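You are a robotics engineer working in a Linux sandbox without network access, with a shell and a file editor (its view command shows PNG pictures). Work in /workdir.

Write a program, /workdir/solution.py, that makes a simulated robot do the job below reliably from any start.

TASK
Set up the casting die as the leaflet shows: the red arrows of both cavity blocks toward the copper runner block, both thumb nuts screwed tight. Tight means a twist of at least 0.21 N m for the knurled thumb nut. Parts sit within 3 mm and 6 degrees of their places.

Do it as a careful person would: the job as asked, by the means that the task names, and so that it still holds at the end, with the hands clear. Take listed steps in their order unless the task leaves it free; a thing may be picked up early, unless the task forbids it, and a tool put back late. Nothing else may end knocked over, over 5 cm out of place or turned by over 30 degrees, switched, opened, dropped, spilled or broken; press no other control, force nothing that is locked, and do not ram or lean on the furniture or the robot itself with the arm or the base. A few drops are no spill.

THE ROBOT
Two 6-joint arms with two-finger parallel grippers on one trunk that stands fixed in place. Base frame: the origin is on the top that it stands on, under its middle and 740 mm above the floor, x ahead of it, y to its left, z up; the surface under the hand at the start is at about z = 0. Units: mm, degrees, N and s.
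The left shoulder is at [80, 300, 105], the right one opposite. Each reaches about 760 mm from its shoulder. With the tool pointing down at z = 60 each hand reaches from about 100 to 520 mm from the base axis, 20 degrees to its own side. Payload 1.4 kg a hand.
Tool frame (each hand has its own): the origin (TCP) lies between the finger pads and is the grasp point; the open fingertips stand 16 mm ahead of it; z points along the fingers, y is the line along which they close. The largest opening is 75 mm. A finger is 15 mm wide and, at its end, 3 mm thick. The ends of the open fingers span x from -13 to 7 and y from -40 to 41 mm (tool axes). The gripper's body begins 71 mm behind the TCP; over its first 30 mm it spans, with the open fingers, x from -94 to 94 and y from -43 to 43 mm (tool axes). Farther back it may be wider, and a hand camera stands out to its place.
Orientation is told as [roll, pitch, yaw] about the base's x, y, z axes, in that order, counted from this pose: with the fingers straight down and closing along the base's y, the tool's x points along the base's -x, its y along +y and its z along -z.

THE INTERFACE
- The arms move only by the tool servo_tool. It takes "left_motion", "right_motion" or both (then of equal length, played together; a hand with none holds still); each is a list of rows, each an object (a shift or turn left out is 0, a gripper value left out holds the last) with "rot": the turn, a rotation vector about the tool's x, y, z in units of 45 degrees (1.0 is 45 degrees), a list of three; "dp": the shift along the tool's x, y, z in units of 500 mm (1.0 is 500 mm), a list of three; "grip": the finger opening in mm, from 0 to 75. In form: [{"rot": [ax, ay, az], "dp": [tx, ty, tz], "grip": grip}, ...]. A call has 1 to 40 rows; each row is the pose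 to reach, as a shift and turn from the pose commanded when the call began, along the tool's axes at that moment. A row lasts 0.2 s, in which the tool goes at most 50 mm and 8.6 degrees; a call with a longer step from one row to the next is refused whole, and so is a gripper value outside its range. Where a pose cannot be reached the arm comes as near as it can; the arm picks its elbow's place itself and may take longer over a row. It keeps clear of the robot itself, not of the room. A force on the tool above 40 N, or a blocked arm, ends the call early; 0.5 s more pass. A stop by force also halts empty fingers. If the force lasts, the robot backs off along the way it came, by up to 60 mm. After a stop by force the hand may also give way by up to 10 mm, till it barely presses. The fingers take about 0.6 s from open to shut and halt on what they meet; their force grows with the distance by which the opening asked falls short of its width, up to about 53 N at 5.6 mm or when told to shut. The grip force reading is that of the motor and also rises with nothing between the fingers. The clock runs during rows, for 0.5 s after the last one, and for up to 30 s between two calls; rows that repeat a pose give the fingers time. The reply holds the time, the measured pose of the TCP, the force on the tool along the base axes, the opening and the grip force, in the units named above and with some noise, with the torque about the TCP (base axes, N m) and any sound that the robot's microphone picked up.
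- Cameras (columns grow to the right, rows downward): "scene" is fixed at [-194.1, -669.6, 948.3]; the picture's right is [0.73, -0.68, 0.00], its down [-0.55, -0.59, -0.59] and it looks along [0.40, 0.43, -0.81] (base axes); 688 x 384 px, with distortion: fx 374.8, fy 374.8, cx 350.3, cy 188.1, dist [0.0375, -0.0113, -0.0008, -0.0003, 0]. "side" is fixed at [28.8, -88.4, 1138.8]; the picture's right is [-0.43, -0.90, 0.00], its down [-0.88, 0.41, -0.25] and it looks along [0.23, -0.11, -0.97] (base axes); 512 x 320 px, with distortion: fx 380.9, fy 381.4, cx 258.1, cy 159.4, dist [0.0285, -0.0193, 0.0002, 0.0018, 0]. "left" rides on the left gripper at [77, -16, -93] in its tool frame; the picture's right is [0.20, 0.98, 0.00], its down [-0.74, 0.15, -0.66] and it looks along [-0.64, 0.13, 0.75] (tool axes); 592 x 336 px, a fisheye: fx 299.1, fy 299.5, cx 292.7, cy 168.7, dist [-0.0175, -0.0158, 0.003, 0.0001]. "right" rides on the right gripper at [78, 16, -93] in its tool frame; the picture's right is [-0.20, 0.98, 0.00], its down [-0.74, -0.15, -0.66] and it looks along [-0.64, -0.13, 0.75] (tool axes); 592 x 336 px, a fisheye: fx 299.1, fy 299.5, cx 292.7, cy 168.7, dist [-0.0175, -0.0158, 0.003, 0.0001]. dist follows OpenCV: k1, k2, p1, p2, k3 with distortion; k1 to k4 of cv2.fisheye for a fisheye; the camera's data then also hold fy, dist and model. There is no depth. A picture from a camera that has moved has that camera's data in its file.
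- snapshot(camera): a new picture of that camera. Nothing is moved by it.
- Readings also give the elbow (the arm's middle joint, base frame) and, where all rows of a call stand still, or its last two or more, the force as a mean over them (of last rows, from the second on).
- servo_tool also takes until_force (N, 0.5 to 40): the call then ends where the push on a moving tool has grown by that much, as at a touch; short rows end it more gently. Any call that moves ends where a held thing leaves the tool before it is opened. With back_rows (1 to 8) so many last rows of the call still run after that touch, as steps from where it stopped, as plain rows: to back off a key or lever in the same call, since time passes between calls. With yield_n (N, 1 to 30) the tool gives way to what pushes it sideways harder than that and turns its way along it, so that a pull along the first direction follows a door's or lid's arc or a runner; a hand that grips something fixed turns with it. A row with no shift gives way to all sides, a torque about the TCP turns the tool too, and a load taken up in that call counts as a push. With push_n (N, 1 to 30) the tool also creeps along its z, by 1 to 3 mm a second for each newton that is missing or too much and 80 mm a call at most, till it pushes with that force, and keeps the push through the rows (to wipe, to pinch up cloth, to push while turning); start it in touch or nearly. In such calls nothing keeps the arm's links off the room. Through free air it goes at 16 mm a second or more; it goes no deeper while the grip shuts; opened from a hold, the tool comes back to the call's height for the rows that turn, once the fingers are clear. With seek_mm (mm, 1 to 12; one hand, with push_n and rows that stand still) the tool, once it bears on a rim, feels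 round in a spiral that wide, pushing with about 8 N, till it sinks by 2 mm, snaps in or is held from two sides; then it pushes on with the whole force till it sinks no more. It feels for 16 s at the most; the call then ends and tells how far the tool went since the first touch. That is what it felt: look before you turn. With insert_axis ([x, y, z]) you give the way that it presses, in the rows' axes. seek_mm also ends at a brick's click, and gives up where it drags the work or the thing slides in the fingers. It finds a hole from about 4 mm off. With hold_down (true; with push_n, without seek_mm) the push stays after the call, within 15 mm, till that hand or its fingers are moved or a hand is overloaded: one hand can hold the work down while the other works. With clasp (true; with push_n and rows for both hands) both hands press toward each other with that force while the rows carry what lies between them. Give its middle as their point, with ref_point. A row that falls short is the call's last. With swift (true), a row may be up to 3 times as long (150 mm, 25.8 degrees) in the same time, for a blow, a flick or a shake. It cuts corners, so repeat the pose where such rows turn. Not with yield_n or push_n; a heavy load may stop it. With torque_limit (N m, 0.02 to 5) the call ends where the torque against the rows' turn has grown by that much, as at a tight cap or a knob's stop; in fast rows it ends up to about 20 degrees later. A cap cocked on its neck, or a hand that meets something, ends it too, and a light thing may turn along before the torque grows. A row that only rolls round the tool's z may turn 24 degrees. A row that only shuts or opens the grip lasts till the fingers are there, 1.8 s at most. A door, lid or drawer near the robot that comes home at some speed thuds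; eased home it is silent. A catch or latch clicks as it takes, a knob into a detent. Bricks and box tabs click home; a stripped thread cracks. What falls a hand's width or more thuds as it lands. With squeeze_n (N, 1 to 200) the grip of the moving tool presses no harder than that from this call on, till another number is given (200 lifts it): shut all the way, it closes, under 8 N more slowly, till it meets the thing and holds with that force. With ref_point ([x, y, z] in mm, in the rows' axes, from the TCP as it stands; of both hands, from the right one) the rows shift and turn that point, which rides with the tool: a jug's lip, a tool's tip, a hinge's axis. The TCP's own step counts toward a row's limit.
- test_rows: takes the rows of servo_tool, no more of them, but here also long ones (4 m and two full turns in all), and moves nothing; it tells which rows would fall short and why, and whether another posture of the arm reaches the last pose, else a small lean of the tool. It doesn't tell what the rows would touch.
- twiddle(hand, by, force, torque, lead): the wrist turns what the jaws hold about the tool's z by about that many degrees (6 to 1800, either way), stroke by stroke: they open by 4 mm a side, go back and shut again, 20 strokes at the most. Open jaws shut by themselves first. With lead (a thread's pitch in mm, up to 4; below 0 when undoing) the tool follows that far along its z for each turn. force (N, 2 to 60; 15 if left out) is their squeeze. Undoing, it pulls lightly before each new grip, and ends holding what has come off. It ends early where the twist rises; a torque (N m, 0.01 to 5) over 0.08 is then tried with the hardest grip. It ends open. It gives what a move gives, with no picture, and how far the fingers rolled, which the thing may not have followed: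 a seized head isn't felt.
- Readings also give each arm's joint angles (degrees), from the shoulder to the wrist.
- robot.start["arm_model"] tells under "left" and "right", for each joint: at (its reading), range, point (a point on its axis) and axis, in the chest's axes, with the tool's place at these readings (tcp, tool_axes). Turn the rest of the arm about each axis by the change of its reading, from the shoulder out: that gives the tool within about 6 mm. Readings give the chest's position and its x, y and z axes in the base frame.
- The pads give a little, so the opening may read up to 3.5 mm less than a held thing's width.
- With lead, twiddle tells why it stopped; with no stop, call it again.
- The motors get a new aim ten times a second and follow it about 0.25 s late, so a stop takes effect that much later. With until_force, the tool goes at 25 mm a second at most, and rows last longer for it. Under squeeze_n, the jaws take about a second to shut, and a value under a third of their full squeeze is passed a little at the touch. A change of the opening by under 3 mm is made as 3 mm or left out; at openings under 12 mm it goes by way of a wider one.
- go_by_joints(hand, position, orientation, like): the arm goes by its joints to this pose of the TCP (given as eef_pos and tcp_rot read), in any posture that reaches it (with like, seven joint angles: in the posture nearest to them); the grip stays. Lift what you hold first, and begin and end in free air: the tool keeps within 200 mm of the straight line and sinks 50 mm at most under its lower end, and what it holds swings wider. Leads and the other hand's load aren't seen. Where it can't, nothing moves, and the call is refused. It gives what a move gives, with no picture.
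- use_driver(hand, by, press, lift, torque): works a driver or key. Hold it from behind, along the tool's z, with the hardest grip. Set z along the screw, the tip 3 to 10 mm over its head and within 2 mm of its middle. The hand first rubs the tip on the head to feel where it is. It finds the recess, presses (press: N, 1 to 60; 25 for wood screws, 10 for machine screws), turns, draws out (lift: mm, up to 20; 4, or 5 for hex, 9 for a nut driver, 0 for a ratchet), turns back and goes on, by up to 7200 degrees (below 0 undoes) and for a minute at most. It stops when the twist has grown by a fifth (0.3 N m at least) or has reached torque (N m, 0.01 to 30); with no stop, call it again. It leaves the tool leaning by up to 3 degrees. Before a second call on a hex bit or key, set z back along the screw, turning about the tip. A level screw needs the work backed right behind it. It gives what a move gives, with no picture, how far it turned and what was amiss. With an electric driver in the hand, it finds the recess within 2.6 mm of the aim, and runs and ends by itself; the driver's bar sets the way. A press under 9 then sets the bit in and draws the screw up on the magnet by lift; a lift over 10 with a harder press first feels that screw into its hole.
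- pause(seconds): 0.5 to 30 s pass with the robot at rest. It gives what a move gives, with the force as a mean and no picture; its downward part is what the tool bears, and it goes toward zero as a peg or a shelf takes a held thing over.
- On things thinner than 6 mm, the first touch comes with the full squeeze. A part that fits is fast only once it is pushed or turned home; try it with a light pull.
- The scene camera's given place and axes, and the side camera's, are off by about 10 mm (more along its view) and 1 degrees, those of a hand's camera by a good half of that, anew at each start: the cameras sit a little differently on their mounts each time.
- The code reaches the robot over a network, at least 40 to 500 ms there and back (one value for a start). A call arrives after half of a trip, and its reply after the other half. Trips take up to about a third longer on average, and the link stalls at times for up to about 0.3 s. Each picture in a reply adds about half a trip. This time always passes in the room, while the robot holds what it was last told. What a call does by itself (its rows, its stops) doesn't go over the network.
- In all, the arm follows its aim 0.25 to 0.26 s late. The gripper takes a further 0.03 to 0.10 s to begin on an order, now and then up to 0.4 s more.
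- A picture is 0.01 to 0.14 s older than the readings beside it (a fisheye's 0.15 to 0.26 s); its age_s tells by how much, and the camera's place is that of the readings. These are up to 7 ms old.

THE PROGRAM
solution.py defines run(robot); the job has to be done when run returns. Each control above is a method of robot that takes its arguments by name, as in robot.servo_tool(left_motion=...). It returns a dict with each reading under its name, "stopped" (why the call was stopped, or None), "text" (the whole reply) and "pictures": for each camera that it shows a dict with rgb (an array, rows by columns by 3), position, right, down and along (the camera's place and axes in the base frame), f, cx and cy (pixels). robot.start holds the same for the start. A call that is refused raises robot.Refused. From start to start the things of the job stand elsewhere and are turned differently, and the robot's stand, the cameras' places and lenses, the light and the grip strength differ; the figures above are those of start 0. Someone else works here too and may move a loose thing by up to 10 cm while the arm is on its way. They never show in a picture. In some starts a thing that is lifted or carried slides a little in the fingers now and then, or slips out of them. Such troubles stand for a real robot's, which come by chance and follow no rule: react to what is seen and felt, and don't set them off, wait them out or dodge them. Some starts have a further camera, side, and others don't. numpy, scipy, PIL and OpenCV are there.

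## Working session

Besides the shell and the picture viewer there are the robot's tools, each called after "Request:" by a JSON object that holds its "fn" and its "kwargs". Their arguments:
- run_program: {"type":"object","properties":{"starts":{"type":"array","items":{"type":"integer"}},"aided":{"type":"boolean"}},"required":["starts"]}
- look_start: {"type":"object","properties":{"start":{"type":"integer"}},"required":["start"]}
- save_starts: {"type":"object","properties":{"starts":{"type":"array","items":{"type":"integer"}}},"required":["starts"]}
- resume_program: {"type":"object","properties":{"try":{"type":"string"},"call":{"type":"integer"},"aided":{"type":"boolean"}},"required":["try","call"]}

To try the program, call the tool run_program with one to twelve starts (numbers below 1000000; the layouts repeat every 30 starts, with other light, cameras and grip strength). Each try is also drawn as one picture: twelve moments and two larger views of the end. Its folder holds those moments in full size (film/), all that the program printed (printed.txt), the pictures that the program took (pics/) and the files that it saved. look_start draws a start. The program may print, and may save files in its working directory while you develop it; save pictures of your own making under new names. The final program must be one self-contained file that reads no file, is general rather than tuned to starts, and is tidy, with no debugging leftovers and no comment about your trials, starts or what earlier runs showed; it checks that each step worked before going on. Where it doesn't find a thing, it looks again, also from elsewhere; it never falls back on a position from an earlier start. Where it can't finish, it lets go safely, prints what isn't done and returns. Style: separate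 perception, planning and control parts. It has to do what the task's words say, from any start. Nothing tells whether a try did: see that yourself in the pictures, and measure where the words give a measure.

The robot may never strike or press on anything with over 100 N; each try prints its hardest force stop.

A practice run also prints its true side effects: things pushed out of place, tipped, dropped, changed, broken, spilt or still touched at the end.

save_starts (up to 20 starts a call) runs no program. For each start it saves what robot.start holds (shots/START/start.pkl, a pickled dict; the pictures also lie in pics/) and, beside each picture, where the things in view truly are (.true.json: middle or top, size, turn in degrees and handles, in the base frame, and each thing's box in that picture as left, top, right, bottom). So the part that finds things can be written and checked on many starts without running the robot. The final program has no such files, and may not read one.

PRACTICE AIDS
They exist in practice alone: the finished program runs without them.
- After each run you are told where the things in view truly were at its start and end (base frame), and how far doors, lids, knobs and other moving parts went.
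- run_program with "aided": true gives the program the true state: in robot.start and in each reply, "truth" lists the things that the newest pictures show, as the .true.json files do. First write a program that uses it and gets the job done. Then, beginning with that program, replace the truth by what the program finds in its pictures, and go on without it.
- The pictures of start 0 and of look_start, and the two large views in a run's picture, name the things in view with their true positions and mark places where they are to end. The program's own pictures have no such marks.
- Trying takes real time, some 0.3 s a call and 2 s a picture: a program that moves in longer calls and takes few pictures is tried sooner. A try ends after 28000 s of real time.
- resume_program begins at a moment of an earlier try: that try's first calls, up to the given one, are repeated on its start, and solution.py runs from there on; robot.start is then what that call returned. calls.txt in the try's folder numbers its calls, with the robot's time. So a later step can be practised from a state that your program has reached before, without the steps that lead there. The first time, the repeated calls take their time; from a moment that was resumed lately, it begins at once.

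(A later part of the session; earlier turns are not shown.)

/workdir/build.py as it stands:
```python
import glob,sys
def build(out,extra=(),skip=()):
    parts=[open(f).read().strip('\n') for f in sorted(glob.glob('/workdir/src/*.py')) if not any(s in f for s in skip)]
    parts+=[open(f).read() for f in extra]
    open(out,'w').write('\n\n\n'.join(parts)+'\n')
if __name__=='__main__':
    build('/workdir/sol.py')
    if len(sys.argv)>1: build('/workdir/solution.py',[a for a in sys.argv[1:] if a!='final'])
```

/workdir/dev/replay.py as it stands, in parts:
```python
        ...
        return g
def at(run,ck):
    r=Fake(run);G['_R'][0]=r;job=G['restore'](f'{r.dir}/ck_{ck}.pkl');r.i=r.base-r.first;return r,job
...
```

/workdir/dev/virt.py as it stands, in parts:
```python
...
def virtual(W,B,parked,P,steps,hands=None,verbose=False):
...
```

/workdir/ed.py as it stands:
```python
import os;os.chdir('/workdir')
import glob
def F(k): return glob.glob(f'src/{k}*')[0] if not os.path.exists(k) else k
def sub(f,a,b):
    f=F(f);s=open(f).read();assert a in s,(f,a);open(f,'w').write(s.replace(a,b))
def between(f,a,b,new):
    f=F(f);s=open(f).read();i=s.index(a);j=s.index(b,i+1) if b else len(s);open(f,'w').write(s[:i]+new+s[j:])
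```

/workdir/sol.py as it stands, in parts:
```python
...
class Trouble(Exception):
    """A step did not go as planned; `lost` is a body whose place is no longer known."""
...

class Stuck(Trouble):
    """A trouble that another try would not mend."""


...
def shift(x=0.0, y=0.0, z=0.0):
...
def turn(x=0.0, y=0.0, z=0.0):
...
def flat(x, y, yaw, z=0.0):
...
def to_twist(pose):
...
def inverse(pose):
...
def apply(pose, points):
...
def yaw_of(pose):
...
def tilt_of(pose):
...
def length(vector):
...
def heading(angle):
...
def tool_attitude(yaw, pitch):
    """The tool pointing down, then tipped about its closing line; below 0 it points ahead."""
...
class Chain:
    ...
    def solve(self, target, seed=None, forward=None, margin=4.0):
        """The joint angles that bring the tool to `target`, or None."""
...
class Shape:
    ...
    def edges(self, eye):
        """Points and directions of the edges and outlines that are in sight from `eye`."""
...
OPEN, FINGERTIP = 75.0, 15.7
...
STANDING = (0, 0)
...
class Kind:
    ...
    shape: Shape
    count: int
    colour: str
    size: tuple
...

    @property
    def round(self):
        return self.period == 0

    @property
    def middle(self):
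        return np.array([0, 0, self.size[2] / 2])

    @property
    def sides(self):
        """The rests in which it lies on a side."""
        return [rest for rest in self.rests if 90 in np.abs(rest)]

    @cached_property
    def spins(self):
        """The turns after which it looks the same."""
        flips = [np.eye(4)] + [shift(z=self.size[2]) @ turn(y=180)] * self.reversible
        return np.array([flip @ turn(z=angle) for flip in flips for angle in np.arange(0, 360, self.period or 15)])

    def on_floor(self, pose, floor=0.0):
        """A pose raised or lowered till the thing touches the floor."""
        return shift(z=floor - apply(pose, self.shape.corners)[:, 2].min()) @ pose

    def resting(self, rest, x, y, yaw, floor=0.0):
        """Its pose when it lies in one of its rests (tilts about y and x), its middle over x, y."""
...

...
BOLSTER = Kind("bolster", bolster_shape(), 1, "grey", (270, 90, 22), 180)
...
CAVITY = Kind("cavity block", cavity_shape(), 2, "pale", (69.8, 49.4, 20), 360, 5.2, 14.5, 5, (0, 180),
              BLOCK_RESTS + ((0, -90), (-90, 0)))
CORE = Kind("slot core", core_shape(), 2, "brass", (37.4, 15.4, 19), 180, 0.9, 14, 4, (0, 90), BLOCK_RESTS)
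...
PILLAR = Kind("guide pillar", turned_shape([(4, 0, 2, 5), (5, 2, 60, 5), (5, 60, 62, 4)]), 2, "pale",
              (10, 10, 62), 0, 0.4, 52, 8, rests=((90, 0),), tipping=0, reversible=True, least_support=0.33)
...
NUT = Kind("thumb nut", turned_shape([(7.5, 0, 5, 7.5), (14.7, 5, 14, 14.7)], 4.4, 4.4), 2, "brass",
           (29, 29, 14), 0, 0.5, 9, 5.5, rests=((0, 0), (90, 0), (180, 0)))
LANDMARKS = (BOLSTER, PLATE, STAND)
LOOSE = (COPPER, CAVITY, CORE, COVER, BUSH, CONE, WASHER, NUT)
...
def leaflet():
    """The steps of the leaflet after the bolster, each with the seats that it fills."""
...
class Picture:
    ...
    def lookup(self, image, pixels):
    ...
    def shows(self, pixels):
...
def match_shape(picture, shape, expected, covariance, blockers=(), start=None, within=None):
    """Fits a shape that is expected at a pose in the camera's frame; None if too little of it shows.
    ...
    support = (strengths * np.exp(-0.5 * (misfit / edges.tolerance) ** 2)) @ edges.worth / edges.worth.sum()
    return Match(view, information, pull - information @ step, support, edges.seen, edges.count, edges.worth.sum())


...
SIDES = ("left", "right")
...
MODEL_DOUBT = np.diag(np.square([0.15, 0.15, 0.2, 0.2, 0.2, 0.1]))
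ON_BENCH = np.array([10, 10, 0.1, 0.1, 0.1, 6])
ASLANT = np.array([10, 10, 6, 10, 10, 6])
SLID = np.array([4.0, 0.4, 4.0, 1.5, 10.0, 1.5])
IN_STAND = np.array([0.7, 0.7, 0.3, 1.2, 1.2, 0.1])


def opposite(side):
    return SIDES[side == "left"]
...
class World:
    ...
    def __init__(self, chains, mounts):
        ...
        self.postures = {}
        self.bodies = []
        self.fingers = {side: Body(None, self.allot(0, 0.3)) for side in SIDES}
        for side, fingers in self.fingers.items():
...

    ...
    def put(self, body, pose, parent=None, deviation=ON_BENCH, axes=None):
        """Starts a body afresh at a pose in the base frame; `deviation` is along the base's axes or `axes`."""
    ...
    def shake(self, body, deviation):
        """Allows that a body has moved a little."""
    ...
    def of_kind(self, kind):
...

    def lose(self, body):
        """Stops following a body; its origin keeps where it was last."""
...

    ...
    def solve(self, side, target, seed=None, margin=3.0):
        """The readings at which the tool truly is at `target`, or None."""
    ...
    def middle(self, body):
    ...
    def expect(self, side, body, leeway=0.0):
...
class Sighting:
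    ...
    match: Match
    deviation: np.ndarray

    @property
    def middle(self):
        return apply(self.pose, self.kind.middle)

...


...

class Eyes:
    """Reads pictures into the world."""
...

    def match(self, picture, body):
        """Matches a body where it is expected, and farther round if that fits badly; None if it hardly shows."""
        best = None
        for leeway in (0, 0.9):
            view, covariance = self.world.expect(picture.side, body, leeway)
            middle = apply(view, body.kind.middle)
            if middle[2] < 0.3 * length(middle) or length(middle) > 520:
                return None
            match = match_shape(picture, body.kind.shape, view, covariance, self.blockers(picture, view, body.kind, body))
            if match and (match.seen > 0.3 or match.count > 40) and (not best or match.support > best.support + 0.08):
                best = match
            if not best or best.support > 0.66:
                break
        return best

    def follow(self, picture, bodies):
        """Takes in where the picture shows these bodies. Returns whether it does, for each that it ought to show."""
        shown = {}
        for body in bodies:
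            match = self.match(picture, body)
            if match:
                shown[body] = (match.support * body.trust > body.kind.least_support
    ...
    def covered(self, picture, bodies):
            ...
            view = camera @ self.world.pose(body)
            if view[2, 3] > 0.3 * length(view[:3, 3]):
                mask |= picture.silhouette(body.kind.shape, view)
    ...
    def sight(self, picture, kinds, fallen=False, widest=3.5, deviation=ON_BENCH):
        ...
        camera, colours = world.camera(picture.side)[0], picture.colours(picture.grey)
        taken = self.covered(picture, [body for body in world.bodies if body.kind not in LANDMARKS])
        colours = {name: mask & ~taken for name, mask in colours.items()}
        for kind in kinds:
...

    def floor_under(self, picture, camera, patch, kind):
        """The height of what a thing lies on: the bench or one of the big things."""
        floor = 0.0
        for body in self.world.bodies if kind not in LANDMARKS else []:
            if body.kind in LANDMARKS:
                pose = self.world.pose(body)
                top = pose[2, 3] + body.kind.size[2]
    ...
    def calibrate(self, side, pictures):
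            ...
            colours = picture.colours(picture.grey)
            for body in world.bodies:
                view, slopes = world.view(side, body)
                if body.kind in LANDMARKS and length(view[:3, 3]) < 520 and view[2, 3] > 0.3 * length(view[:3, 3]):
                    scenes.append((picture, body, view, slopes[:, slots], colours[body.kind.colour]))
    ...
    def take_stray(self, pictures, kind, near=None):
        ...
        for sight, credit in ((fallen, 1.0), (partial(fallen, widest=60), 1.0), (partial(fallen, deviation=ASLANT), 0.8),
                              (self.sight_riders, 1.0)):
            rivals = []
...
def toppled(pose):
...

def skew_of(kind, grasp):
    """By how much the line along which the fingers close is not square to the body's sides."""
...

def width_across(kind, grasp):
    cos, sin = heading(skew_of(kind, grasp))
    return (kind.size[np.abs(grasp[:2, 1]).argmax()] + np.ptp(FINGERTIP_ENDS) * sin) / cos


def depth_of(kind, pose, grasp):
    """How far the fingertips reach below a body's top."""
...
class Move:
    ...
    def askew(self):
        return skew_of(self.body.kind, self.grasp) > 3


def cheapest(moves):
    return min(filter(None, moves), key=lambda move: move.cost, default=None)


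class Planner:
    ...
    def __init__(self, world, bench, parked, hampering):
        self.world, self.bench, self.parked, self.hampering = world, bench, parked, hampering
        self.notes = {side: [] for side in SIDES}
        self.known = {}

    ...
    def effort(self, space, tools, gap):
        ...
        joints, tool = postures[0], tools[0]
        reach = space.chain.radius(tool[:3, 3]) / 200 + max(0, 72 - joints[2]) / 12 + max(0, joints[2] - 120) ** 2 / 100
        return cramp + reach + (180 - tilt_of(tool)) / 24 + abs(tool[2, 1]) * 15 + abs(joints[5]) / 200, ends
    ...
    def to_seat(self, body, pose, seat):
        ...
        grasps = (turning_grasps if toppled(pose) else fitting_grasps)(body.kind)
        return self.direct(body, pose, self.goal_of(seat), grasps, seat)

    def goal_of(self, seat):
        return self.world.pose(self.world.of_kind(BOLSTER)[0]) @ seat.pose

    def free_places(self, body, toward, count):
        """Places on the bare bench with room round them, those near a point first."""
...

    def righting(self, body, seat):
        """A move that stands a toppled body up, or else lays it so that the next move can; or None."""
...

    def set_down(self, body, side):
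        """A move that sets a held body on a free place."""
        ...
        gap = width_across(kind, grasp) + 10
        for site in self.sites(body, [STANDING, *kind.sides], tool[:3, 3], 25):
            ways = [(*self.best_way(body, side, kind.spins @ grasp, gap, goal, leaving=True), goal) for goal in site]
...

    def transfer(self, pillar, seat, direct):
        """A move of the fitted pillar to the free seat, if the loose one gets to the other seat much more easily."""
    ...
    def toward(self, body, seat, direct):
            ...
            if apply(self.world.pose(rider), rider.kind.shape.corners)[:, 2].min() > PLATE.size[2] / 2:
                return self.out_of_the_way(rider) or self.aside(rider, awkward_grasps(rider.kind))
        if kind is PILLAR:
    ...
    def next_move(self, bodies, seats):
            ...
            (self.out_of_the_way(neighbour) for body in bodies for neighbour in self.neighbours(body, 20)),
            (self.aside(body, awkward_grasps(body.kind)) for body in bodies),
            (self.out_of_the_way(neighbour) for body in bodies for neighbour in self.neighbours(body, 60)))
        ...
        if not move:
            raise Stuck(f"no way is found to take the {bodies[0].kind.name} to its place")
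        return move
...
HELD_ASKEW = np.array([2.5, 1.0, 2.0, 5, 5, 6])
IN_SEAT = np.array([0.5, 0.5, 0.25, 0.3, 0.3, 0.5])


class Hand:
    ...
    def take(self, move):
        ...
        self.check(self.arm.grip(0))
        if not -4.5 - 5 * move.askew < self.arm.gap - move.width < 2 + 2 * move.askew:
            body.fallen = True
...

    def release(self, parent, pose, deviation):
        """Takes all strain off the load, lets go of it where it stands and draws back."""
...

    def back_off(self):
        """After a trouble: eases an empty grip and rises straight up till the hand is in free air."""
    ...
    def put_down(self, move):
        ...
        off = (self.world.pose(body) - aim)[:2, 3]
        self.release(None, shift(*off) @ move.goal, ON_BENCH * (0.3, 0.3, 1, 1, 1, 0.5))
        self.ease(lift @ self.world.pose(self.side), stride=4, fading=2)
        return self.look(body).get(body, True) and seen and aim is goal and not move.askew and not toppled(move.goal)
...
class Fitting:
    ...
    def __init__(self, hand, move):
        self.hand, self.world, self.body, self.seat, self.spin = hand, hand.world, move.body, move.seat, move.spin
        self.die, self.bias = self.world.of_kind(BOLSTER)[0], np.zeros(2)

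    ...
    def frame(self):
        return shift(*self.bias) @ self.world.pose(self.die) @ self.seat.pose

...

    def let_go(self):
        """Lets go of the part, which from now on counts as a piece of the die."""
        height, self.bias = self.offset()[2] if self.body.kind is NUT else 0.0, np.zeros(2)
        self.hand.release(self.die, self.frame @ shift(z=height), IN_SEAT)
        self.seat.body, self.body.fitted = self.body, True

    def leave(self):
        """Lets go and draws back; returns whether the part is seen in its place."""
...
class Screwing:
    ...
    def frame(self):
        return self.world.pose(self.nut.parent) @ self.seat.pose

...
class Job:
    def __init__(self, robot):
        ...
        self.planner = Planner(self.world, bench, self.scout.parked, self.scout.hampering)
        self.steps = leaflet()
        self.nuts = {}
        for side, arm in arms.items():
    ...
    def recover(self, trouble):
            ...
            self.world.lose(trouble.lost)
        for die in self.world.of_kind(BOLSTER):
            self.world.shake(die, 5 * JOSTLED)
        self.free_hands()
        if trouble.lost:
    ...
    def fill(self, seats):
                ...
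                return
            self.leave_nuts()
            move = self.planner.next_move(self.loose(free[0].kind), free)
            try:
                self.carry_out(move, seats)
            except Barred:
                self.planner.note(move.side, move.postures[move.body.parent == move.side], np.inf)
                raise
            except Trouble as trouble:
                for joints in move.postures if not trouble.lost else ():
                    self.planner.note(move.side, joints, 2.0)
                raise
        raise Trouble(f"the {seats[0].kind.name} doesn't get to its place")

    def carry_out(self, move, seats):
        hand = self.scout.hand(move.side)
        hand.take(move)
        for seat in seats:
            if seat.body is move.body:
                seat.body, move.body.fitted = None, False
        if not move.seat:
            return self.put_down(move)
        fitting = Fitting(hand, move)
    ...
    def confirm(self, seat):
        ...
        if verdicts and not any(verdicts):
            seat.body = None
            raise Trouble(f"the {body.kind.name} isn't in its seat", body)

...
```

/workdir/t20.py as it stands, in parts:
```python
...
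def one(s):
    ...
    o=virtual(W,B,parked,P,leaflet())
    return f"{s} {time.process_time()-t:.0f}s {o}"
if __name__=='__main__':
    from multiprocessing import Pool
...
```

```bash
cd /workdir && cat > e4.py <<'E'
from ed import *
# --- world: the seats
sub('34','''ASLANT = np.array([10, 10, 6, 10, 10, 6])
''','''ASLANT = np.array([10, 10, 6, 10, 10, 6])
CAUGHT = np.array([3, 3, 3, 6, 6, 3])
''')
sub('34','''        self.bodies = []
        self.fingers''','''        self.bodies, self.steps = [], leaflet()
        self.fingers''')
sub('34','''    def lose(self, body):''','''    @property
    def die(self):
        return next(iter(self.of_kind(BOLSTER)), None)

    @property
    def free_seats(self):
        """The seats that are to be filled next."""
        steps = ([seat for seat in seats if not seat.body] for seats in self.steps if self.die)
        return next(filter(None, steps), [])

    def goal_of(self, seat):
        return self.pose(self.die) @ seat.pose

    def fit(self, body, seat, height=0.0):
        """From now on the body counts as a piece of the die."""
        self.put(body, self.goal_of(seat) @ shift(z=height), self.die, IN_SEAT)
        seat.body, body.fitted = body, True

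    def sits_in(self, body, seat):
        offsets = [to_twist(inverse(self.goal_of(seat)) @ self.pose(body) @ spin) for spin in body.kind.spins]
        return np.any(np.all(np.abs(offsets) < SEATED, axis=1))

    def lose(self, body):''')
sub('34','''IN_STAND = np.array([0.7, 0.7, 0.3, 1.2, 1.2, 0.1])
''','''IN_STAND = np.array([0.7, 0.7, 0.3, 1.2, 1.2, 0.1])
IN_SEAT = np.array([0.5, 0.5, 0.25, 0.3, 0.3, 0.5])
SEATED = np.array([2, 2, 1.5, 3, 3, 8])    # how far off its seat a part may be seen
''')
sub('62','''IN_SEAT = np.array([0.5, 0.5, 0.25, 0.3, 0.3, 0.5])
''','')
sub('52','''    def goal_of(self, seat):
        return self.world.pose(self.world.of_kind(BOLSTER)[0]) @ seat.pose

''','')
sub('52','self.goal_of(','self.world.goal_of(')
sub('66','self.world.pose(self.nut.parent) @ self.seat.pose','self.world.goal_of(self.seat)')
sub('64','''self.die, self.bias = self.world.of_kind(BOLSTER)[0], np.zeros(2)''','''self.die, self.bias = self.world.die, np.zeros(2)''')
sub('64','self.world.pose(self.die) @ self.seat.pose','self.world.goal_of(self.seat)')
between('64','    def let_go(self):','    def leave(self):','''    def let_go(self):
        height = self.offset()[2] if self.body.kind is NUT else 0.0
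        self.bias = np.zeros(2)
        self.hand.release()
        self.world.fit(self.body, self.seat, height)

''')
between('62','    def release(self','    def back_off','''    def release(self):
        """Takes all strain off the load and lets go of it where it stands."""
        self.arm.bear(0.0)
        self.arm.goal = self.arm.joints.copy()
        self.check(self.arm.creep([], shake=1.4, fading=5))
        self.check(self.arm.grip(self.arm.gap + 10))
        self.load = None

''')
sub('62','''        self.release(None, shift(*off) @ move.goal, ON_BENCH * (0.3, 0.3, 1, 1, 1, 0.5))
''','''        self.release()
        self.world.put(body, shift(*off) @ move.goal, None, ON_BENCH * (0.3, 0.3, 1, 1, 1, 0.5))
''')
sub('62','''-4.5 - 5 * move.askew < self.arm.gap - move.width < 2 + 2 * move.askew''','''move.least_width - 4.5 < self.arm.gap < move.width + 2 + 2 * move.askew''')
# --- sightings in the die
sub('36','''    deviation: np.ndarray

''','''    deviation: np.ndarray
    in_seat: bool = False

''')
sub('38','''    def floor_under(self''','''    def sight_caught(self, picture, kinds):
        """The things that may have dropped into a seat, or part of the way."""
        world, sightings, colours = self.world, [], picture.colours(picture.grey)
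        for seat in (seat for seat in world.free_seats if seat.kind in kinds):
            kind = seat.kind
            coloured = cv2.dilate(colours[kind.colour].astype(np.uint8), np.ones((5, 5)))
            for height in {6 * round(stage.place[2] / 6) for stage in seat.stages}:
                pose = world.goal_of(seat) @ shift(z=height)
                view, covariance = world.expect_at(picture.side, kind, pose, CAUGHT)
                blockers = self.blockers(picture, view, kind)
                match = in_sight(view[:3, 3], 400) and match_shape(picture, kind.shape, view, covariance, blockers)
                if match and picture.lookup(coloured, match.pixels).mean() > 0.6:
                    score = match.support * match.seen
                    sightings.append(Sighting(kind, STANDING, pose, score, picture, match, CAUGHT, in_seat=True))
        return sightings

    def floor_under(self''')
sub('38','''class Eyes:''','''def in_sight(point, within=520):
    """Whether a point in the camera's frame is ahead of it and near enough."""
    return length(point) < within and point[2] > 0.3 * length(point)


class Eyes:''')
sub('38','''            middle = apply(view, body.kind.middle)
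            if middle[2] < 0.3 * length(middle) or length(middle) > 520:
''','''            if not in_sight(apply(view, body.kind.middle)):
''')
sub('38','if view[2, 3] > 0.3 * length(view[:3, 3]):','if in_sight(view[:3, 3], np.inf):')
sub('38','length(view[:3, 3]) < 520 and view[2, 3] > 0.3 * length(view[:3, 3])','in_sight(view[:3, 3])')
sub('32','''    count: int
''','''    pixels: np.ndarray           # where its edge points are
''')
sub('32','edges.seen, edges.count, edges.worth.sum())','edges.seen, edges.pixels, edges.worth.sum())')
sub('38','''(self.sight_riders, 1.0)):''','''(self.sight_riders, 1.0), (self.sight_caught, 1.0)):''')
sub('38','''        for body in world.bodies:
            outside =''','''        for body in [] if sighting.in_seat else world.bodies:
            outside =''')
sub('38','''            if body.kind in LANDMARKS:
                pose = self.world.pose(body)''','''            if body.kind in LANDMARKS or (body.fitted and not body.kind.round):
                pose = self.world.pose(body)''')
sub('38','"""The height of what a thing lies on: the bench or one of the big things."""','"""The height of what a thing lies on: the bench, one of the big things or a block in the die."""')
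sub('38','''        taken = self.covered(picture, [body for body in world.bodies if body.kind not in LANDMARKS])
''','''        sought = {kind.colour for kind in kinds}
        taken = self.covered(picture, [body for body in world.bodies if body.kind not in LANDMARKS
                                       and (not body.fitted or body.kind.colour in sought)])
''')
between('38','    def match(self, picture, body):','    def follow(self','''    def match(self, picture, body):
        """Matches a body where it is expected, and farther round if that fits badly; None if it hardly shows."""
        view, covariance = self.world.expect(picture.side, body)
        if not in_sight(apply(view, body.kind.middle)):
            return None
        blockers = self.blockers(picture, view, body.kind, body)

        def within(doubt):
            match = match_shape(picture, body.kind.shape, view, doubt, blockers)
            return match if match and (match.seen > 0.3 or len(match.pixels) > 40) else None

        near = within(covariance)
        far = near and near.support < 0.66 and within(self.world.expect(picture.side, body, 0.9)[1])
        if not far:
            return near
        jump = to_twist(inverse(near.view) @ far.view)
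        surprise = (jump @ np.linalg.solve(covariance + MODEL_DOUBT, jump)) ** 0.5
        lead = 0.08 + min(0.012 * surprise, 0.12) * (near.support > body.kind.least_support)
        return far if far.support > near.support + lead else near

''')
# --- planner
sub('52','''def skew_of(kind, grasp):''','''def endwise_grasps(kind, pose):
    """Grasps deep down by a toppled body's ends. They only serve to take it out of a corner."""
    level = flat(0, 0, yaw_of(pose @ turn(y=90)) + 90)
    corners = apply(inverse(level) @ pose, kind.shape.corners)
    low, high = corners.min(axis=0), corners.max(axis=0)
    grasps = []
    for pitch, closing in itertools.product((0, -15, 15, -30, 30), (0, 180)):
        cos, sin = heading(abs(pitch))
        bite = ((high[2] - low[2]) / 2 - 3 - np.ptp(FINGERTIP_ENDS) / 2 * sin) / cos
        tool = shift(*(low + high) / 2) @ tool_attitude(closing, pitch) @ shift(-FINGERTIP_ENDS.mean(), 0, bite - FINGERTIP)
        if bite > 1.5 and abs(pose[2, 2]) < 0.7:
            grasps.append((inverse(pose) @ level @ tool, 0.0, abs(pitch) / 12))
    return grasps


def skew_of(kind, grasp):''')
sub('52','''def width_across(kind, grasp):
''','''def width_across(kind, grasp):
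    if abs(grasp[2, 1]) > 0.7:
        return np.ptp(kind.shape.corners @ grasp[:3, 1])
''')
sub('52','''    @property
    def askew(self):''','''    @property
    def least_width(self):
        """What is left of the width if the body turns square in the fingers."""
        return self.body.kind.size[np.abs(self.grasp[:3, 1]).argmax()]

    @property
    def askew(self):''')
sub('52','max(0, 72 - joints[2]) / 12','max(0, 74 - joints[2]) / 5')
sub('52','self.sites(body, [STANDING, *kind.sides], tool[:3, 3], 25)','self.sites(body, dict.fromkeys([STANDING, *kind.rests]), tool[:3, 3], 25)')
sub('52','''    def transfer(self''','''    def out_of_a_corner(self, body):
        """A move to a free place for a body that the usual grasps don't get at, or None."""
        kind, pose = body.kind, self.world.pose(body)
        if not toppled(pose):
            return self.aside(body, awkward_grasps(kind))
        sites = self.sites(body, kind.rests, self.beside(body), 5)
        return self.via(body, endwise_grasps(kind, pose), sites, lambda move: 0)

    def transfer(self''')
sub('52','self.out_of_the_way(rider) or self.aside(rider, awkward_grasps(rider.kind))','self.out_of_the_way(rider) or self.out_of_a_corner(rider)')
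sub('52','(self.aside(body, awkward_grasps(body.kind)) for body in bodies),','map(self.out_of_a_corner, bodies),')
sub('52','''            raise Stuck(f"no way is found to take the {bodies[0].kind.name} to its place")''','''            self.notes = {side: [] for side in SIDES}
            raise Baffled(f"no way is found to take the {bodies[0].kind.name} to its place", bodies[0])''')
sub('00','''class Stuck(Trouble):''','''class Baffled(Trouble):
    """There is no plan, unless a fresh look shows that things lie otherwise."""
    gravity = 2.0


class Stuck(Trouble):''')
# --- job
sub('70','''        self.steps = leaflet()
''','')
sub('70','self.steps','self.world.steps')
sub('70','''        for die in self.world.of_kind(BOLSTER):
            self.world.shake(die, 5 * JOSTLED)
''','''        if self.world.die:
            self.world.shake(self.world.die, 5 * JOSTLED)
''')
sub('70','''            self.leave_nuts()
            move = self.planner.next_move(self.loose(free[0].kind), free)
            try:
                self.carry_out(move, seats)
            except Barred:
                self.planner.note(move.side, move.postures[move.body.parent == move.side], np.inf)
                raise
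            except Trouble as trouble:
                for joints in move.postures if not trouble.lost else ():
                    self.planner.note(move.side, joints, 2.0)
                raise
        raise Trouble(f"the {seats[0].kind.name} doesn't get to its place")
''','''            self.leave_nuts()
            bodies = self.loose(free[0].kind)
            dropped_in = [pair for pair in itertools.product(bodies, free) if self.world.sits_in(*pair)]
            if dropped_in and free[0].kind is not NUT:
                self.world.fit(*dropped_in[0])
            else:
                self.try_move(self.planner.next_move(bodies, free), seats)
        raise Trouble(f"the {seats[0].kind.name} doesn't get to its place")

    def try_move(self, move, seats):
        """Carries a move out; if that fails, the planner learns to avoid its postures."""
        try:
            self.carry_out(move, seats)
        except Barred:
            self.planner.note(move.side, move.postures[move.body.parent == move.side], np.inf)
            raise
        except Trouble as trouble:
            for joints in move.postures if not trouble.lost else ():
                self.planner.note(move.side, joints, 2.0)
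            raise
''')
sub('70','''            seat.body = None
            raise''','''            seat.body, body.fallen = None, True
            raise''')
E
python3 e4.py; grep -n "match.count\|\.count\b" src/*.py dev/*.py | grep -v "kind.count\|edges.count\|self.count" ; grep -n "def yaw_of" -A4 src/10*; grep -n "def tool_attitude" -A5 src/*; grep -n "goal_of\|\.steps" dev/*.py | cut -c1-150; cat dev/virt.py
```

```text
src/70_job.py:151:        return left + ["thumb nut not tight"] * (NUT.count - tight)
64:def yaw_of(pose):
65-    return np.arctan2(pose[1, 0], pose[0, 0]) / RAD
66-
67-
68-def tilt_of(pose):
src/10_geometry.py:84:def tool_attitude(yaw, pitch):
src/10_geometry.py-85-    """The tool pointing down, then tipped about its closing line; below 0 it points ahead."""
src/10_geometry.py-86-    return turn(z=yaw) @ turn(y=pitch) @ TOOL_DOWN
dev/survey.py:8:            a.play(a.steps(a.aim,q)+[q]);robot.snapshot(camera=a.side)
dev/survey.py:10:        q=a.chain.solve(a.chain.polar(40*a.outward,200,150));a.play(a.steps(a.aim,q))
dev/x2.py:4:    seat=job.steps[0][0];m=job.planner.next_move(W.of_kind(COPPER),[seat]);h=job.hands[m.side];print(m.side,m.cost,to_twist(m.grasp))
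dev/x4.py:3:    for seats in job.steps:
dev/x4r.py:2:    for new,o in zip(leaflet(),old.steps):
dev/x8.py:4:    print(virtual(W,job.planner.bench,job.scout.parked,job.planner,job.steps),len(robot.log))
import time
def _short(k): return k.name.split()[-1][:3] if 'block' not in k.name else k.name[:3]
def virtual(W,B,parked,P,steps,hands=None,verbose=False):
    out=[]
    for seats in steps:
        for i in range(9):
            free=[x for x in seats if not x.body];bodies=[b for b in W.of_kind(seats[0].kind) if not b.fitted]
            if not free or not bodies: break
            t1=time.process_time()
            try: m=P.next_move(bodies,free)
            except Trouble: out.append('FAIL '+seats[0].kind.name+str([W.pose(b)[:2,3].round() for b in bodies])+f'({time.process_time()-t1:.0f}s)');break
            t1=time.process_time()-t1;k=m.body.kind
            sp=Space(W,B,m.side,m.body,parked);pose=W.pose(m.body);g=m.goal@m.spin
            q0=W.solve(m.side,shift(z=lift_for(k,pose,m.grasp))@pose@m.grasp)
            q1=W.solve(m.side,(m.goal@shift(*m.seat.lane[0])@m.spin if m.seat else shift(z=lift_for(k,g,m.grasp))@tipped(k,g,m.grasp))@m.grasp)
            r=sp.route(q0,q1,m.width,(k.shape,inverse(m.grasp))) if q0 is not None and q1 is not None else None
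            r0=Space(W,B,m.side,None,parked).route(parked[m.side],q0,m.opening) if q0 is not None else None
            pitch=180-tilt_of(pose@m.grasp)
            if verbose or r is None or r0 is None or not m.seat or pitch>25 or m.cost>13 or m.body.fitted:
                out.append(f"{_short(k)}:{m.side[0]}p{pitch:.0f}c{m.cost:.0f}s{m.strain:.0f}"+('' if m.seat else f'R{tilt_of(m.goal):.0f}')+('T' if m.body.fitted else '')+('A' if m.askew else '')+('NOROUTE' if r is None else '')+('NOGO' if r0 is None else '')+(f'({t1:.0f}s)' if t1>6 else ''))
            W.put(m.body,m.goal)
            for x in seats:
                if x.body is m.body: x.body=None
            if m.seat: m.seat.body=m.body;m.body.fitted=True
        else: out.append('LOOP')
    return ' '.join(out)
```

```bash
cd /workdir && python3 build.py && python3 lint.py | grep -v "long\|foreign"; sed -i 's/^def at(run,ck):/def _fix(job):\n    j=job[0] if isinstance(job,tuple) else job\n    if hasattr(j,"steps"): j.world.steps=j.steps\n    return job\ndef at(run,ck):/; s/job=G\[.restore.\](f.{r.dir}\/ck_{ck}.pkl.);r.i/job=_fix(G["restore"](f"{r.dir}\/ck_{ck}.pkl"));r.i/' dev/replay.py && grep -n "_fix" dev/replay.py | cut -c1-150
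cat > t82.py <<'E'
# toppled or standing part close beside the die
from t20 import *
KS=LOOSE+(PILLAR,)
def one(a):
    s,ki,rest,seed=a;k=KS[ki];rng=np.random.default_rng(seed)
    arms,W,B,parked=fake(s);P=Planner(W,B,parked,lambda *a:0.)
    for seats in W.steps:
        if seats[0].kind is k: break
        for seat,b in zip(seats,W.of_kind(seats[0].kind)): W.fit(b,seat)
    bs=W.of_kind(k)
    if not bs: return None
    b=bs[0]
    for o in bs[1:]: W.bodies.remove(o)
    for _ in range(50):
        yaw=rng.uniform(0,360);gap=rng.uniform(0,14);side=rng.choice([-1,1]);x=rng.uniform(-130,130)
        p=k.resting(rest,x,0,yaw);y=(apply(p,k.shape.corners)[:,1]*side).min();p=W.pose(W.die)@shift(y=side*(45+gap-y))@p
        W.put(b,p)
        if all(distance_between(k.shape,p,o.kind.shape,W.pose(o))>8 for o in W.bodies if o is not b and o is not W.die and not o.fitted): break
    t=time.process_time()
    return f"{s} {rest} gap {gap:.0f} x {x:.0f} {p[:2,3].round()} yaw {yaw%180:.0f}: "+virtual(W,B,parked,P,[seats],verbose=True)+f' {time.process_time()-t:.0f}s'
if __name__=='__main__':
    from multiprocessing import Pool
    rng=np.random.default_rng(int(sys.argv[1]));jobs=[]
    for ki,k in enumerate(KS):
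        for rest in k.rests:
            for n in range(int(sys.argv[2])*(2 if k.round and any(rest) else 1)): jobs.append((int(rng.choice([1,4,5,7,11,13,19,20,21,24,27])),ki,rest,int(rng.integers(1e6))))
    for o in Pool(2).imap(one,jobs): print(o,flush=True)
E
export OMP_NUM_THREADS=1; time timeout 560 python3 t82.py 1 2 > t82.out; cut -c1-150 t82.out
```

```text
undefined set()
unused {'run'}
attrs never read {'force'}
23:def _fix(job):
28:    r=Fake(run);G['_R'][0]=r;job=_fix(G["restore"](f"{r.dir}/ck_{ck}.pkl"));r.i=r.base-r.first;return r,job
13 (0, 0) gap 7 x -73 [361. 223.] yaw 118: cop:lp0c7s3 1s
21 (0, 0) gap 13 x -27 [363.  67.] yaw 73: cop:lp0c6s3 1s
1 (0, 90) gap 6 x -85 [350.  -2.] yaw 71: cop:lp8c21s3R90 cop:lp30c8s4R0 cop:lp10c7s5 4s
24 (0, 90) gap 2 x 68 [224. -99.] yaw 81: cop:rp15c15s3R90A cop:rp30c16s9R0 cop:lp42c11s5 4s
5 (90, 0) gap 5 x -96 [ 195. -181.] yaw 153: cor:lp42c11s5R0 cop:rp30c15s5R90A cop:rp30c9s6R0 cop:rp0c5s2 6s
24 (90, 0) gap 13 x -47 [381.  14.] yaw 156: cop:rp38c17s8R0 cop:lp20c8s5 2s
7 (180, 0) gap 12 x -122 [367. 362.] yaw 60: cop:lp38c20s4R90 cop:lp38c9s4R0 cop:lp0c4s2 3s
5 (180, 0) gap 6 x 120 [ 352. -380.] yaw 85: cav:rp0c4s2R0 FAIL copper runner block[array([ 352., -380.])](2s) 4s
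20 (0, 0) gap 4 x -29 [195. 269.] yaw 74: cav:lp20c10s5 1s
1 (0, 0) gap 7 x -110 [199.  40.] yaw 161: cav:rp0c12s5 1s
24 (0, 90) gap 11 x -53 [188.  -6.] yaw 62: cav:lp45c19s9R0 cav:rp0c8s5 2s
24 (0, 90) gap 13 x 17 [196. -76.] yaw 118: cav:rp8c45s2R90 cav:rp0c30s4R90 cav:rp38c19s4R0 cav:rp0c10s5 10s
21 (90, 0) gap 12 x 19 [207.  29.] yaw 145: cav:rp30c9s4R0 cav:lp10c10s6 2s
11 (90, 0) gap 2 x 45 [206. -14.] yaw 149: cav:lp38c15s9R0 cav:rp0c9s5 2s
4 (180, 0) gap 7 x 93 [ 198. -253.] yaw 88: FAIL cavity block[array([ 198., -253.])](6s) 6s
4 (180, 0) gap 10 x 16 [ 187. -176.] yaw 56: cav:rp38c23s4R90 cav:rp38c11s6R0 cav:rp0c8s5 6s
27 (0, -90) gap 4 x -41 [204. 121.] yaw 68: cav:lp0c8s3R90A cav:lp30c16s6R0 cav:lp20c18s3R0 cav:lp0c8s5 10s
11 (0, -90) gap 9 x 3 [348.  34.] yaw 15: cav:lp0c28s3R90 cav:rp38c13s5R0 cav:rp0c7s5 4s
24 (-90, 0) gap 7 x -1 [359. -40.] yaw 29: cav:rp38c14s8R0 cav:lp0c8s5 1s
13 (-90, 0) gap 11 x -87 [373. 244.] yaw 136: cav:lp30c9s4R0 cav:lp0c8s5 2s
1 (0, 0) gap 4 x 31 [ 354. -101.] yaw 117: cor:rp0c11s8 1s
1 (0, 0) gap 13 x -64 [208.  -6.] yaw 134: cor:lp0c12s9 1s
13 (0, 90) gap 7 x -28 [354. 170.] yaw 63: cor:lp15c9s4R90A cor:lp0c30s7R90 cor:rp38c16s10R0 cor:lp20c10s8 8s
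4 (0, 90) gap 2 x -112 [220. -38.] yaw 77: cor:rp0c9s5R90A cor:lp38c10s4R0 cor:rp20c14s10 5s
21 (90, 0) gap 6 x -65 [233. 104.] yaw 84: cor:rp38c10s4R0 cor:lp0c10s8 2s
4 (90, 0) gap 4 x -100 [231. -66.] yaw 47: cov:lp0c6s3R0 FAIL slot core[array([231., -66.])](3s) 7s
7 (180, 0) gap 8 x -10 [351. 250.] yaw 20: FAIL slot core[array([351., 250.])](3s) 3s
27 (180, 0) gap 11 x 74 [210.  -4.] yaw 134: cor:rp30c44s19R90 cor:lp38c17s7R0 cor:rp0c10s8 5s
20 (0, 0) gap 7 x 97 [197. 143.] yaw 92: cov:lp10c10s4 1s
7 (0, 0) gap 9 x -59 [206. 299.] yaw 0: FAIL cover block[array([206., 299.])](4s) 4s
11 (0, 90) gap 4 x -24 [337.  63.] yaw 4: cov:rp38c21s7R0 cov:lp0c9s4 2s
7 (0, 90) gap 13 x -20 [195. 264.] yaw 138: cov:lp15c26s3R90 cov:lp38c11s4R0 cov:lp0c6s4 5s
11 (90, 0) gap 3 x 20 [346.  17.] yaw 121: cov:rp30c12s6R0 cov:lp10c9s4 2s
13 (90, 0) gap 13 x -111 [219. 259.] yaw 70: cov:lp15c14s3R90 cov:lp30c8s4R0 cov:lp0c7s4 3s
7 (0, 0) gap 12 x 107 [356. 133.] yaw 87: bus:lp0c8s5 6s
21 (0, 0) gap 13 x -67 [357. 107.] yaw 45: bus:lp0c8s6(6s) 6s
11 (90, 0) gap 7 x 56 [365. -11.] yaw 114: bus:rp0c27s4R90 bus:rp30c20s11R0 bus:lp0c8s6 11s
20 (90, 0) gap 4 x 3 [340. 247.] yaw 39: FAIL sprue bush[array([340., 247.])](2s) 2s
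24 (90, 0) gap 6 x -2 [222. -60.] yaw 4: bus:lp0c6s3R90A bus:rp0c41s2R90 bus:rp38c19s5R0 bus:rp0c9s6(6s) 13s
11 (90, 0) gap 11 x -59 [224. 107.] yaw 128: bus:rp45c12s7R0 bus:lp0c8s6(6s) 8s
13 (60, 0) gap 9 x -4 [203. 157.] yaw 72: bus:rp19c14s6R0 bus:lp0c8s5(6s) 8s
21 (60, 0) gap 2 x 57 [211. -12.] yaw 63: bus:rp19c24s10R0 bus:lp0c8s6 8s
5 (60, 0) gap 13 x 129 [ 207. -379.] yaw 22: bus:rp15c21s8R0 bus:rp0c7s5 6s
21 (60, 0) gap 6 x -85 [346. 116.] yaw 161: bus:lp2c8s4R60A bus:rp0c13s5R0 bus:lp0c8s6(6s) 11s
7 (180, 0) gap 9 x 55 [353. 185.] yaw 41: FAIL sprue bush[array([353., 185.])](5s) 5s
19 (180, 0) gap 10 x -47 [216.  77.] yaw 162: FAIL sprue bush[array([216.,  77.])](8s) 8s
20 (180, 0) gap 12 x -5 [215. 245.] yaw 147: bus:lp38c27s5R90(6s) bus:lp38c10s5R0 bus:lp30c11s6(7s) 16s
27 (180, 0) gap 1 x -15 [345.  85.] yaw 126: FAIL sprue bush[array([345.,  85.])](5s) 5s
1 (0, 0) gap 14 x -26 [206. -44.] yaw 122: con:rp0c6s3 4s
13 (0, 0) gap 13 x -1 [364. 151.] yaw 21: con:lp0c5s2 2s
1 (90, 0) gap 7 x -53 [344. -33.] yaw 149: con:rp0c10s2R90A con:lp0c31s2R90 con:lp30c13s7R0 con:rp20c7s3 12s
21 (90, 0) gap 7 x 28 [195.  10.] yaw 96: con:lp22c25s5R90 con:rp45c15s7R0 con:lp0c5s3 8s
24 (90, 0) gap 5 x -77 [375.  23.] yaw 79: con:lp0c34s2R90 con:lp30c14s7R0 con:rp20c7s3 8s
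19 (90, 0) gap 2 x -82 [373. 104.] yaw 64: was:lp0c6s3R0 FAIL pouring cone[array([373., 104.])](3s) 8s
7 (59, 0) gap 11 x 46 [357. 209.] yaw 13: con:lp22c13s4R0 con:lp0c4s2 3s
13 (59, 0) gap 1 x -21 [234. 169.] yaw 84: con:lp14c12s6R0 con:lp0c5s2 4s
5 (59, 0) gap 9 x -54 [ 226. -205.] yaw 94: con:rp6c10s5R0 con:rp0c4s2 3s
20 (59, 0) gap 6 x 62 [342. 171.] yaw 114: con:lp14c11s8R0 con:lp0c5s2 2s
24 (180, 0) gap 8 x -120 [359.  70.] yaw 96: FAIL pouring cone[array([359.,  70.])](4s) 4s
7 (180, 0) gap 9 x -9 [359. 249.] yaw 137: FAIL pouring cone[array([359., 249.])](5s) 5s
19 (180, 0) gap 5 x 24 [215.   6.] yaw 53: con:lp30c46s25R90 con:rp45c15s7R0 con:lp0c5s4 10s
27 (180, 0) gap 10 x 13 [210.  57.] yaw 82: con:lp38c43s18R90 con:rp45c15s7R0 con:lp0c5s3 8s
24 (0, 0) gap 8 x -50 [222.  -0.] yaw 119: was:rp10c10s6(7s) 8s
5 (0, 0) gap 0 x -101 [ 230. -159.] yaw 103: was:lp42c24s5R0(10s) was:rp20c9s5(7s) 18s
11 (90, 0) gap 1 x 62 [340. -17.] yaw 22: FAIL thick washer[array([340., -17.])](3s) 3s
27 (90, 0) gap 14 x -37 [354. 112.] yaw 6: was:rp38c18s5R0 was:lp0c8s5(7s) 9s
13 (90, 0) gap 10 x 42 [220. 102.] yaw 4: was:rp15c10s5R90A(8s) was:lp38c28s7R0 was:lp0c8s5(8s) 17s
20 (90, 0) gap 9 x 50 [354. 186.] yaw 44: was:lp8c26s7R90 was:rp38c13s6R0 was:lp20c9s5(7s) 11s
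24 (0, 0) gap 7 x -92 [219.  42.] yaw 157: nut:lp0c7s3 1s
27 (0, 0) gap 1 x -116 [224. 186.] yaw 84: nut:rp30c23s5R0 nut:lp0c8s3 5s
24 (90, 0) gap 2 x -44 [334.  -8.] yaw 106: FAIL thumb nut[array([334.,  -8.])](3s) 3s
1 (90, 0) gap 8 x 117 [ 213. -181.] yaw 22: nut:rp15c16s2R90A nut:rp38c10s4R0 nut:rp0c5s3 4s
7 (90, 0) gap 13 x 128 [363. 116.] yaw 124: nut:rp15c29s3R90 nut:rp38c10s6R0 nut:lp0c6s3 4s
21 (90, 0) gap 6 x -56 [346. 103.] yaw 27: nut:lp15c11s4R90A nut:lp38c21s4R0 nut:lp0c6s3 6s
19 (180, 0) gap 2 x -58 [224.  88.] yaw 139: FAIL thumb nut[array([224.,  88.])](8s) 8s
24 (180, 0) gap 9 x -51 [216.   1.] yaw 174: FAIL thumb nut[array([216.,   1.])](8s) 8s
13 (180, 0) gap 0 x -23 [225. 173.] yaw 145: nut:rp38c27s8R90(7s) nut:lp38c8s4R0 nut:lp0c7s3 10s
11 (180, 0) gap 0 x 4 [225.  36.] yaw 70: FAIL thumb nut[array([225.,  36.])](8s) 8s
27 (90, 0) gap 5 x 24 [207.  75.] yaw 23: pil:lp30c17s6 1s
13 (90, 0) gap 8 x -76 [338. 227.] yaw 89: pil:lp8c30s11R90 pil:rp45c12s5 3s
1 (90, 0) gap 5 x -37 [339.  -4.] yaw 21: pil:rp30c19s7 1s
5 (90, 0) gap 4 x 4 [ 177. -253.] yaw 68: pil:rp0c30s7R90 pil:lp38c13s7 3s
real	3m48.346s
user	7m2.876s
sys	0m21.398s
```

```bash
cd /workdir && cat > e4.py <<'E'
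from ed import *
between('52','def endwise_grasps','def skew_of','''def pinches(kind, pose):
    """Grasps deep down and across a body in any way. They only serve to take it out of a corner."""
    upright = abs(pose[2, 2]) > 0.7
    yaws = [0] if upright and kind.round else np.arange(0, 360, 22.5)
    grasps = []
    for pitch, yaw in itertools.product((0, -15, 15, -30, 30, -42), yaws):
        level = inverse(pose) @ turn(z=yaw + yaw_of(pose if upright else pose @ turn(y=90)))
        corners = apply(inverse(level), kind.shape.corners)
        low, high = corners.min(axis=0), corners.max(axis=0)
        cos, sin = heading(abs(pitch))
        bite = ((high[2] - low[2]) / 2 - 3 - np.ptp(FINGERTIP_ENDS) / 2 * sin) / cos
        grasp = (level @ shift(*(low + high) / 2) @ tool_attitude(0, pitch)
                 @ shift(-FINGERTIP_ENDS.mean(), 0, bite - FINGERTIP))
        if bite > 1.5 and high[1] - low[1] < OPEN - 5:
            grasps.append((grasp, abs((yaw + 45) % 90 - 45) / 3, abs(pitch) / 12))
    return grasps


''')
between('52','def width_across','def depth_of','''def width_across(kind, grasp):
    skew = skew_of(kind, grasp)
    if skew > 20:
        return np.ptp(kind.shape.corners @ grasp[:3, 1])
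    cos, sin = heading(skew)
    return (kind.size[np.abs(grasp[:2, 1]).argmax()] + np.ptp(FINGERTIP_ENDS) * sin) / cos


''')
between('52','    @property\n    def least_width','    @property\n    def askew','')
sub('52','''        return skew_of(self.body.kind, self.grasp) > 3
''','''        return skew_of(self.body.kind, self.grasp) > 3

    def holds_at(self, gap):
        """Whether fingers that have closed to this gap hold the body; one that is taken askew may turn in them."""
        least, most = (min(self.body.kind.size), self.width + 2) if self.askew else (self.width, self.width)
        return least - 4.5 < gap < most + 2
''')
sub('62','''not move.least_width - 4.5 < self.arm.gap < move.width + 2 + 2 * move.askew''','not move.holds_at(self.arm.gap)')
between('52','        if not toppled(pose):\n            return self.aside(body, awkward','    def transfer','''        return (not toppled(pose) and self.aside(body, awkward_grasps(kind))
                or self.via(body, pinches(kind, pose), self.sites(body, kind.rests, self.beside(body), 5), lambda move: 0))

''')
E
python3 e4.py; python3 build.py; export OMP_NUM_THREADS=1; time timeout 570 python3 t82.py 1 2 > t82.out; grep -c . t82.out; grep "FAIL\|A \|NO\|LOOP\|R180" t82.out | cut -c1-150
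```

```text
82
24 (0, 90) gap 2 x 68 [224. -99.] yaw 81: cop:rp15c15s3R90A cop:rp30c16s9R0 cop:lp42c11s5 5s
5 (90, 0) gap 5 x -96 [ 195. -181.] yaw 153: cor:lp42c11s5R0 cop:lp42c16s9R90A cop:lp30c15s11R0 cop:rp0c6s2 6s
5 (180, 0) gap 6 x 120 [ 352. -380.] yaw 85: cop:rp0c6s3R180 cop:rp38c26s5R90 cop:rp38c11s6R0 cop:rp0c4s2 6s
4 (180, 0) gap 7 x 93 [ 198. -253.] yaw 88: FAIL cavity block[array([ 198., -253.])](7s) 7s
13 (0, 90) gap 7 x -28 [354. 170.] yaw 63: cor:lp15c9s4R90A cor:lp0c30s7R90 cor:rp38c16s10R0 cor:lp20c10s8 9s
4 (0, 90) gap 2 x -112 [220. -38.] yaw 77: cor:rp0c9s5R90A cor:lp38c10s4R0 cor:rp20c14s10 6s
4 (90, 0) gap 4 x -100 [231. -66.] yaw 47: cor:rp0c18s3R90A cor:lp38c9s5R0 cor:rp0c9s7 6s
7 (180, 0) gap 8 x -10 [351. 250.] yaw 20: cor:lp0c17s12R180(6s) cor:rp42c12s6R180(7s) cor:rp42c12s6R180(7s) cor:rp42c12s6R180(7s) cor:rp42c12s6R180(7
7 (0, 0) gap 9 x -59 [206. 299.] yaw 0: FAIL cover block[array([206., 299.])](4s) 4s
20 (90, 0) gap 4 x 3 [340. 247.] yaw 39: bus:lp0c23s11R90A bus:rp45c12s6R90A(8s) bus:rp45c12s6R90A(7s) bus:rp45c12s6R90A(8s) bus:rp45c12s6R90A(8s) bus
7 (180, 0) gap 9 x 55 [353. 185.] yaw 41: bus:lp15c9s5R180(8s) bus:lp38c18s5R90 bus:lp38c8s4R0 bus:lp20c8s6(7s) 23s
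27 (180, 0) gap 1 x -15 [345.  85.] yaw 126: bus:lp0c8s3R180(8s) bus:lp42c15s4R90(9s) bus:lp0c39s2R90 bus:lp38c22s5R0 bus:lp0c8s6(7s) 28s
1 (90, 0) gap 7 x -53 [344. -33.] yaw 149: con:rp0c10s2R90A con:lp0c31s2R90 con:lp30c13s7R0 con:rp20c7s3 15s
24 (180, 0) gap 8 x -120 [359.  70.] yaw 96: con:lp0c7s3R180(7s) con:lp38c20s4R90 con:lp30c10s6R0 con:lp10c6s4 17s
7 (180, 0) gap 9 x -9 [359. 249.] yaw 137: con:lp0c6s3R180(8s) con:lp38c19s4R90 con:lp38c9s4R0 con:lp0c4s2 15s
24 (90, 0) gap 2 x -44 [334.  -8.] yaw 106: FAIL thumb nut[array([334.,  -8.])](6s) 6s
19 (180, 0) gap 2 x -58 [224.  88.] yaw 139: nut:rp0c10s4R180(10s) nut:lp0c6s3R180(9s) nut:lp0c6s3R180(10s) nut:lp0c6s3R180(9s) nut:lp0c6s3R180(9s) nu
24 (180, 0) gap 9 x -51 [216.   1.] yaw 174: nut:lp0c8s3R180(10s) nut:lp0c6s3R180(9s) nut:lp0c6s3R180(9s) nut:lp0c6s3R180(9s) nut:lp0c6s3R180(9s) nut:
11 (180, 0) gap 0 x 4 [225.  36.] yaw 70: nut:rp15c10s4R180(9s) nut:lp0c6s3R180(9s) nut:lp0c6s3R180(9s) nut:lp0c6s3R180(9s) nut:lp0c6s3R180(9s) nut:lp
real	8m42.588s
user	14m55.901s
sys	0m52.041s
```

```bash
cd /workdir && cat > e4.py <<'E'
from ed import *
between('52','    def righting(self','    def set_down','''    def turning_cost(self, move):
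        """What it costs to turn a body nearer to upright on the place where a move leaves it."""
        kind, place = move.body.kind, apply(move.goal, move.body.kind.middle)
        if not toppled(move.goal):
            return 0.0
        rests = kind.sides if tilt_of(move.goal) > 135 else [STANDING]
        turns = (self.direct(move.body, move.goal, goal, turning_grasps(kind))
                 for rest in rests for goal in self.poses_at(kind, rest, place))
        return min((each.cost for each in turns if each), default=np.inf)

    def righting(self, body, seat):
        """A move that stands a toppled body up, or else lays it so that it can be turned further; or None."""
        kind, grasps = body.kind, turning_grasps(body.kind)
        if kind is PILLAR:
            return self.relay(body, seat, grasps, rest=kind.rests[0])
        return (self.aside(body, grasps, 0)
                or self.via(body, grasps, self.sites(body, [STANDING], self.world.middle(body), 1), self.turning_cost)
                or self.via(body, grasps, self.sites(body, kind.rests[1:], self.beside(body), 8), self.turning_cost))

''')
sub('52','self.sites(body, kind.rests, self.beside(body), 5), lambda move: 0))','self.sites(body, kind.rests, self.beside(body), 8), self.turning_cost))')
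sub('24','''BLOCK_RESTS + ((0, -90), (-90, 0)))''','''BLOCK_RESTS[:3] + ((0, -90), (-90, 0), (180, 0)))''')
E
python3 e4.py; python3 build.py; cat >> t82.py <<'E'
E
python3 - <<'E'
s=open('/workdir/t82.py').read()
s=s.replace("    for o in Pool(2)","    if len(sys.argv)>3: jobs=[jobs[int(i)-1] for i in sys.argv[3:]]\n    for o in Pool(2)")
open('/workdir/t82.py','w').write(s)
E
grep -n "FAIL\|LOOP" t82.out | cut -d: -f1 | tr '\n' ' '; export OMP_NUM_THREADS=1; sed -i 's/for rest in k.rests:/for rest in (k.rests if k is not CAVITY else BLOCK_RESTS+((0,-90),(-90,0))):/' t82.py; time timeout 570 python3 t82.py 1 2 $(grep -n "FAIL\|LOOP" t82.out | cut -d: -f1 | tr '\n' ' ') | cut -c1-200
```

```text
15 27 30 38 71 75 76 78 4 (180, 0) gap 7 x 93 [ 198. -253.] yaw 88: FAIL cavity block[array([ 198., -253.])](9s) 9s
7 (180, 0) gap 8 x -10 [351. 250.] yaw 20: cor:lp8c39s10R180(15s) cor:lp30c26s4R90 cor:lp30c10s5R0 cor:lp0c9s7 19s
7 (0, 0) gap 9 x -59 [206. 299.] yaw 0: FAIL cover block[array([206., 299.])](5s) 5s
20 (90, 0) gap 4 x 3 [340. 247.] yaw 39: bus:lp15c52s9R90A(7s) bus:lp38c12s5R0 bus:lp0c7s5 15s
24 (90, 0) gap 2 x -44 [334.  -8.] yaw 106: FAIL thumb nut[array([334.,  -8.])](7s) 7s
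19 (180, 0) gap 2 x -58 [224.  88.] yaw 139: nut:rp8c39s5R180(26s) nut:lp30c25s5R90(8s) nut:lp38c12s6R0 nut:lp0c6s3 36s
24 (180, 0) gap 9 x -51 [216.   1.] yaw 174: nut:lp0c27s4R180(25s) nut:lp0c26s4R180(20s) nut:lp0c26s4R180(21s) nut:lp0c26s4R180(21s) nut:lp0c26s4R180(21s) nut:lp0c26s4R180(21s) nut:lp0c26s4R180(21s) n
11 (180, 0) gap 0 x 4 [225.  36.] yaw 70: nut:rp8c38s4R180(23s) nut:lp0c33s3R180(23s) nut:lp0c33s3R180(22s) nut:lp0c33s3R180(22s) nut:lp0c33s3R180(22s) nut:lp0c33s3R180(21s) nut:lp0c33s3R180(20s) nut:
real	4m28.660s
user	7m45.895s
sys	0m16.967s
```

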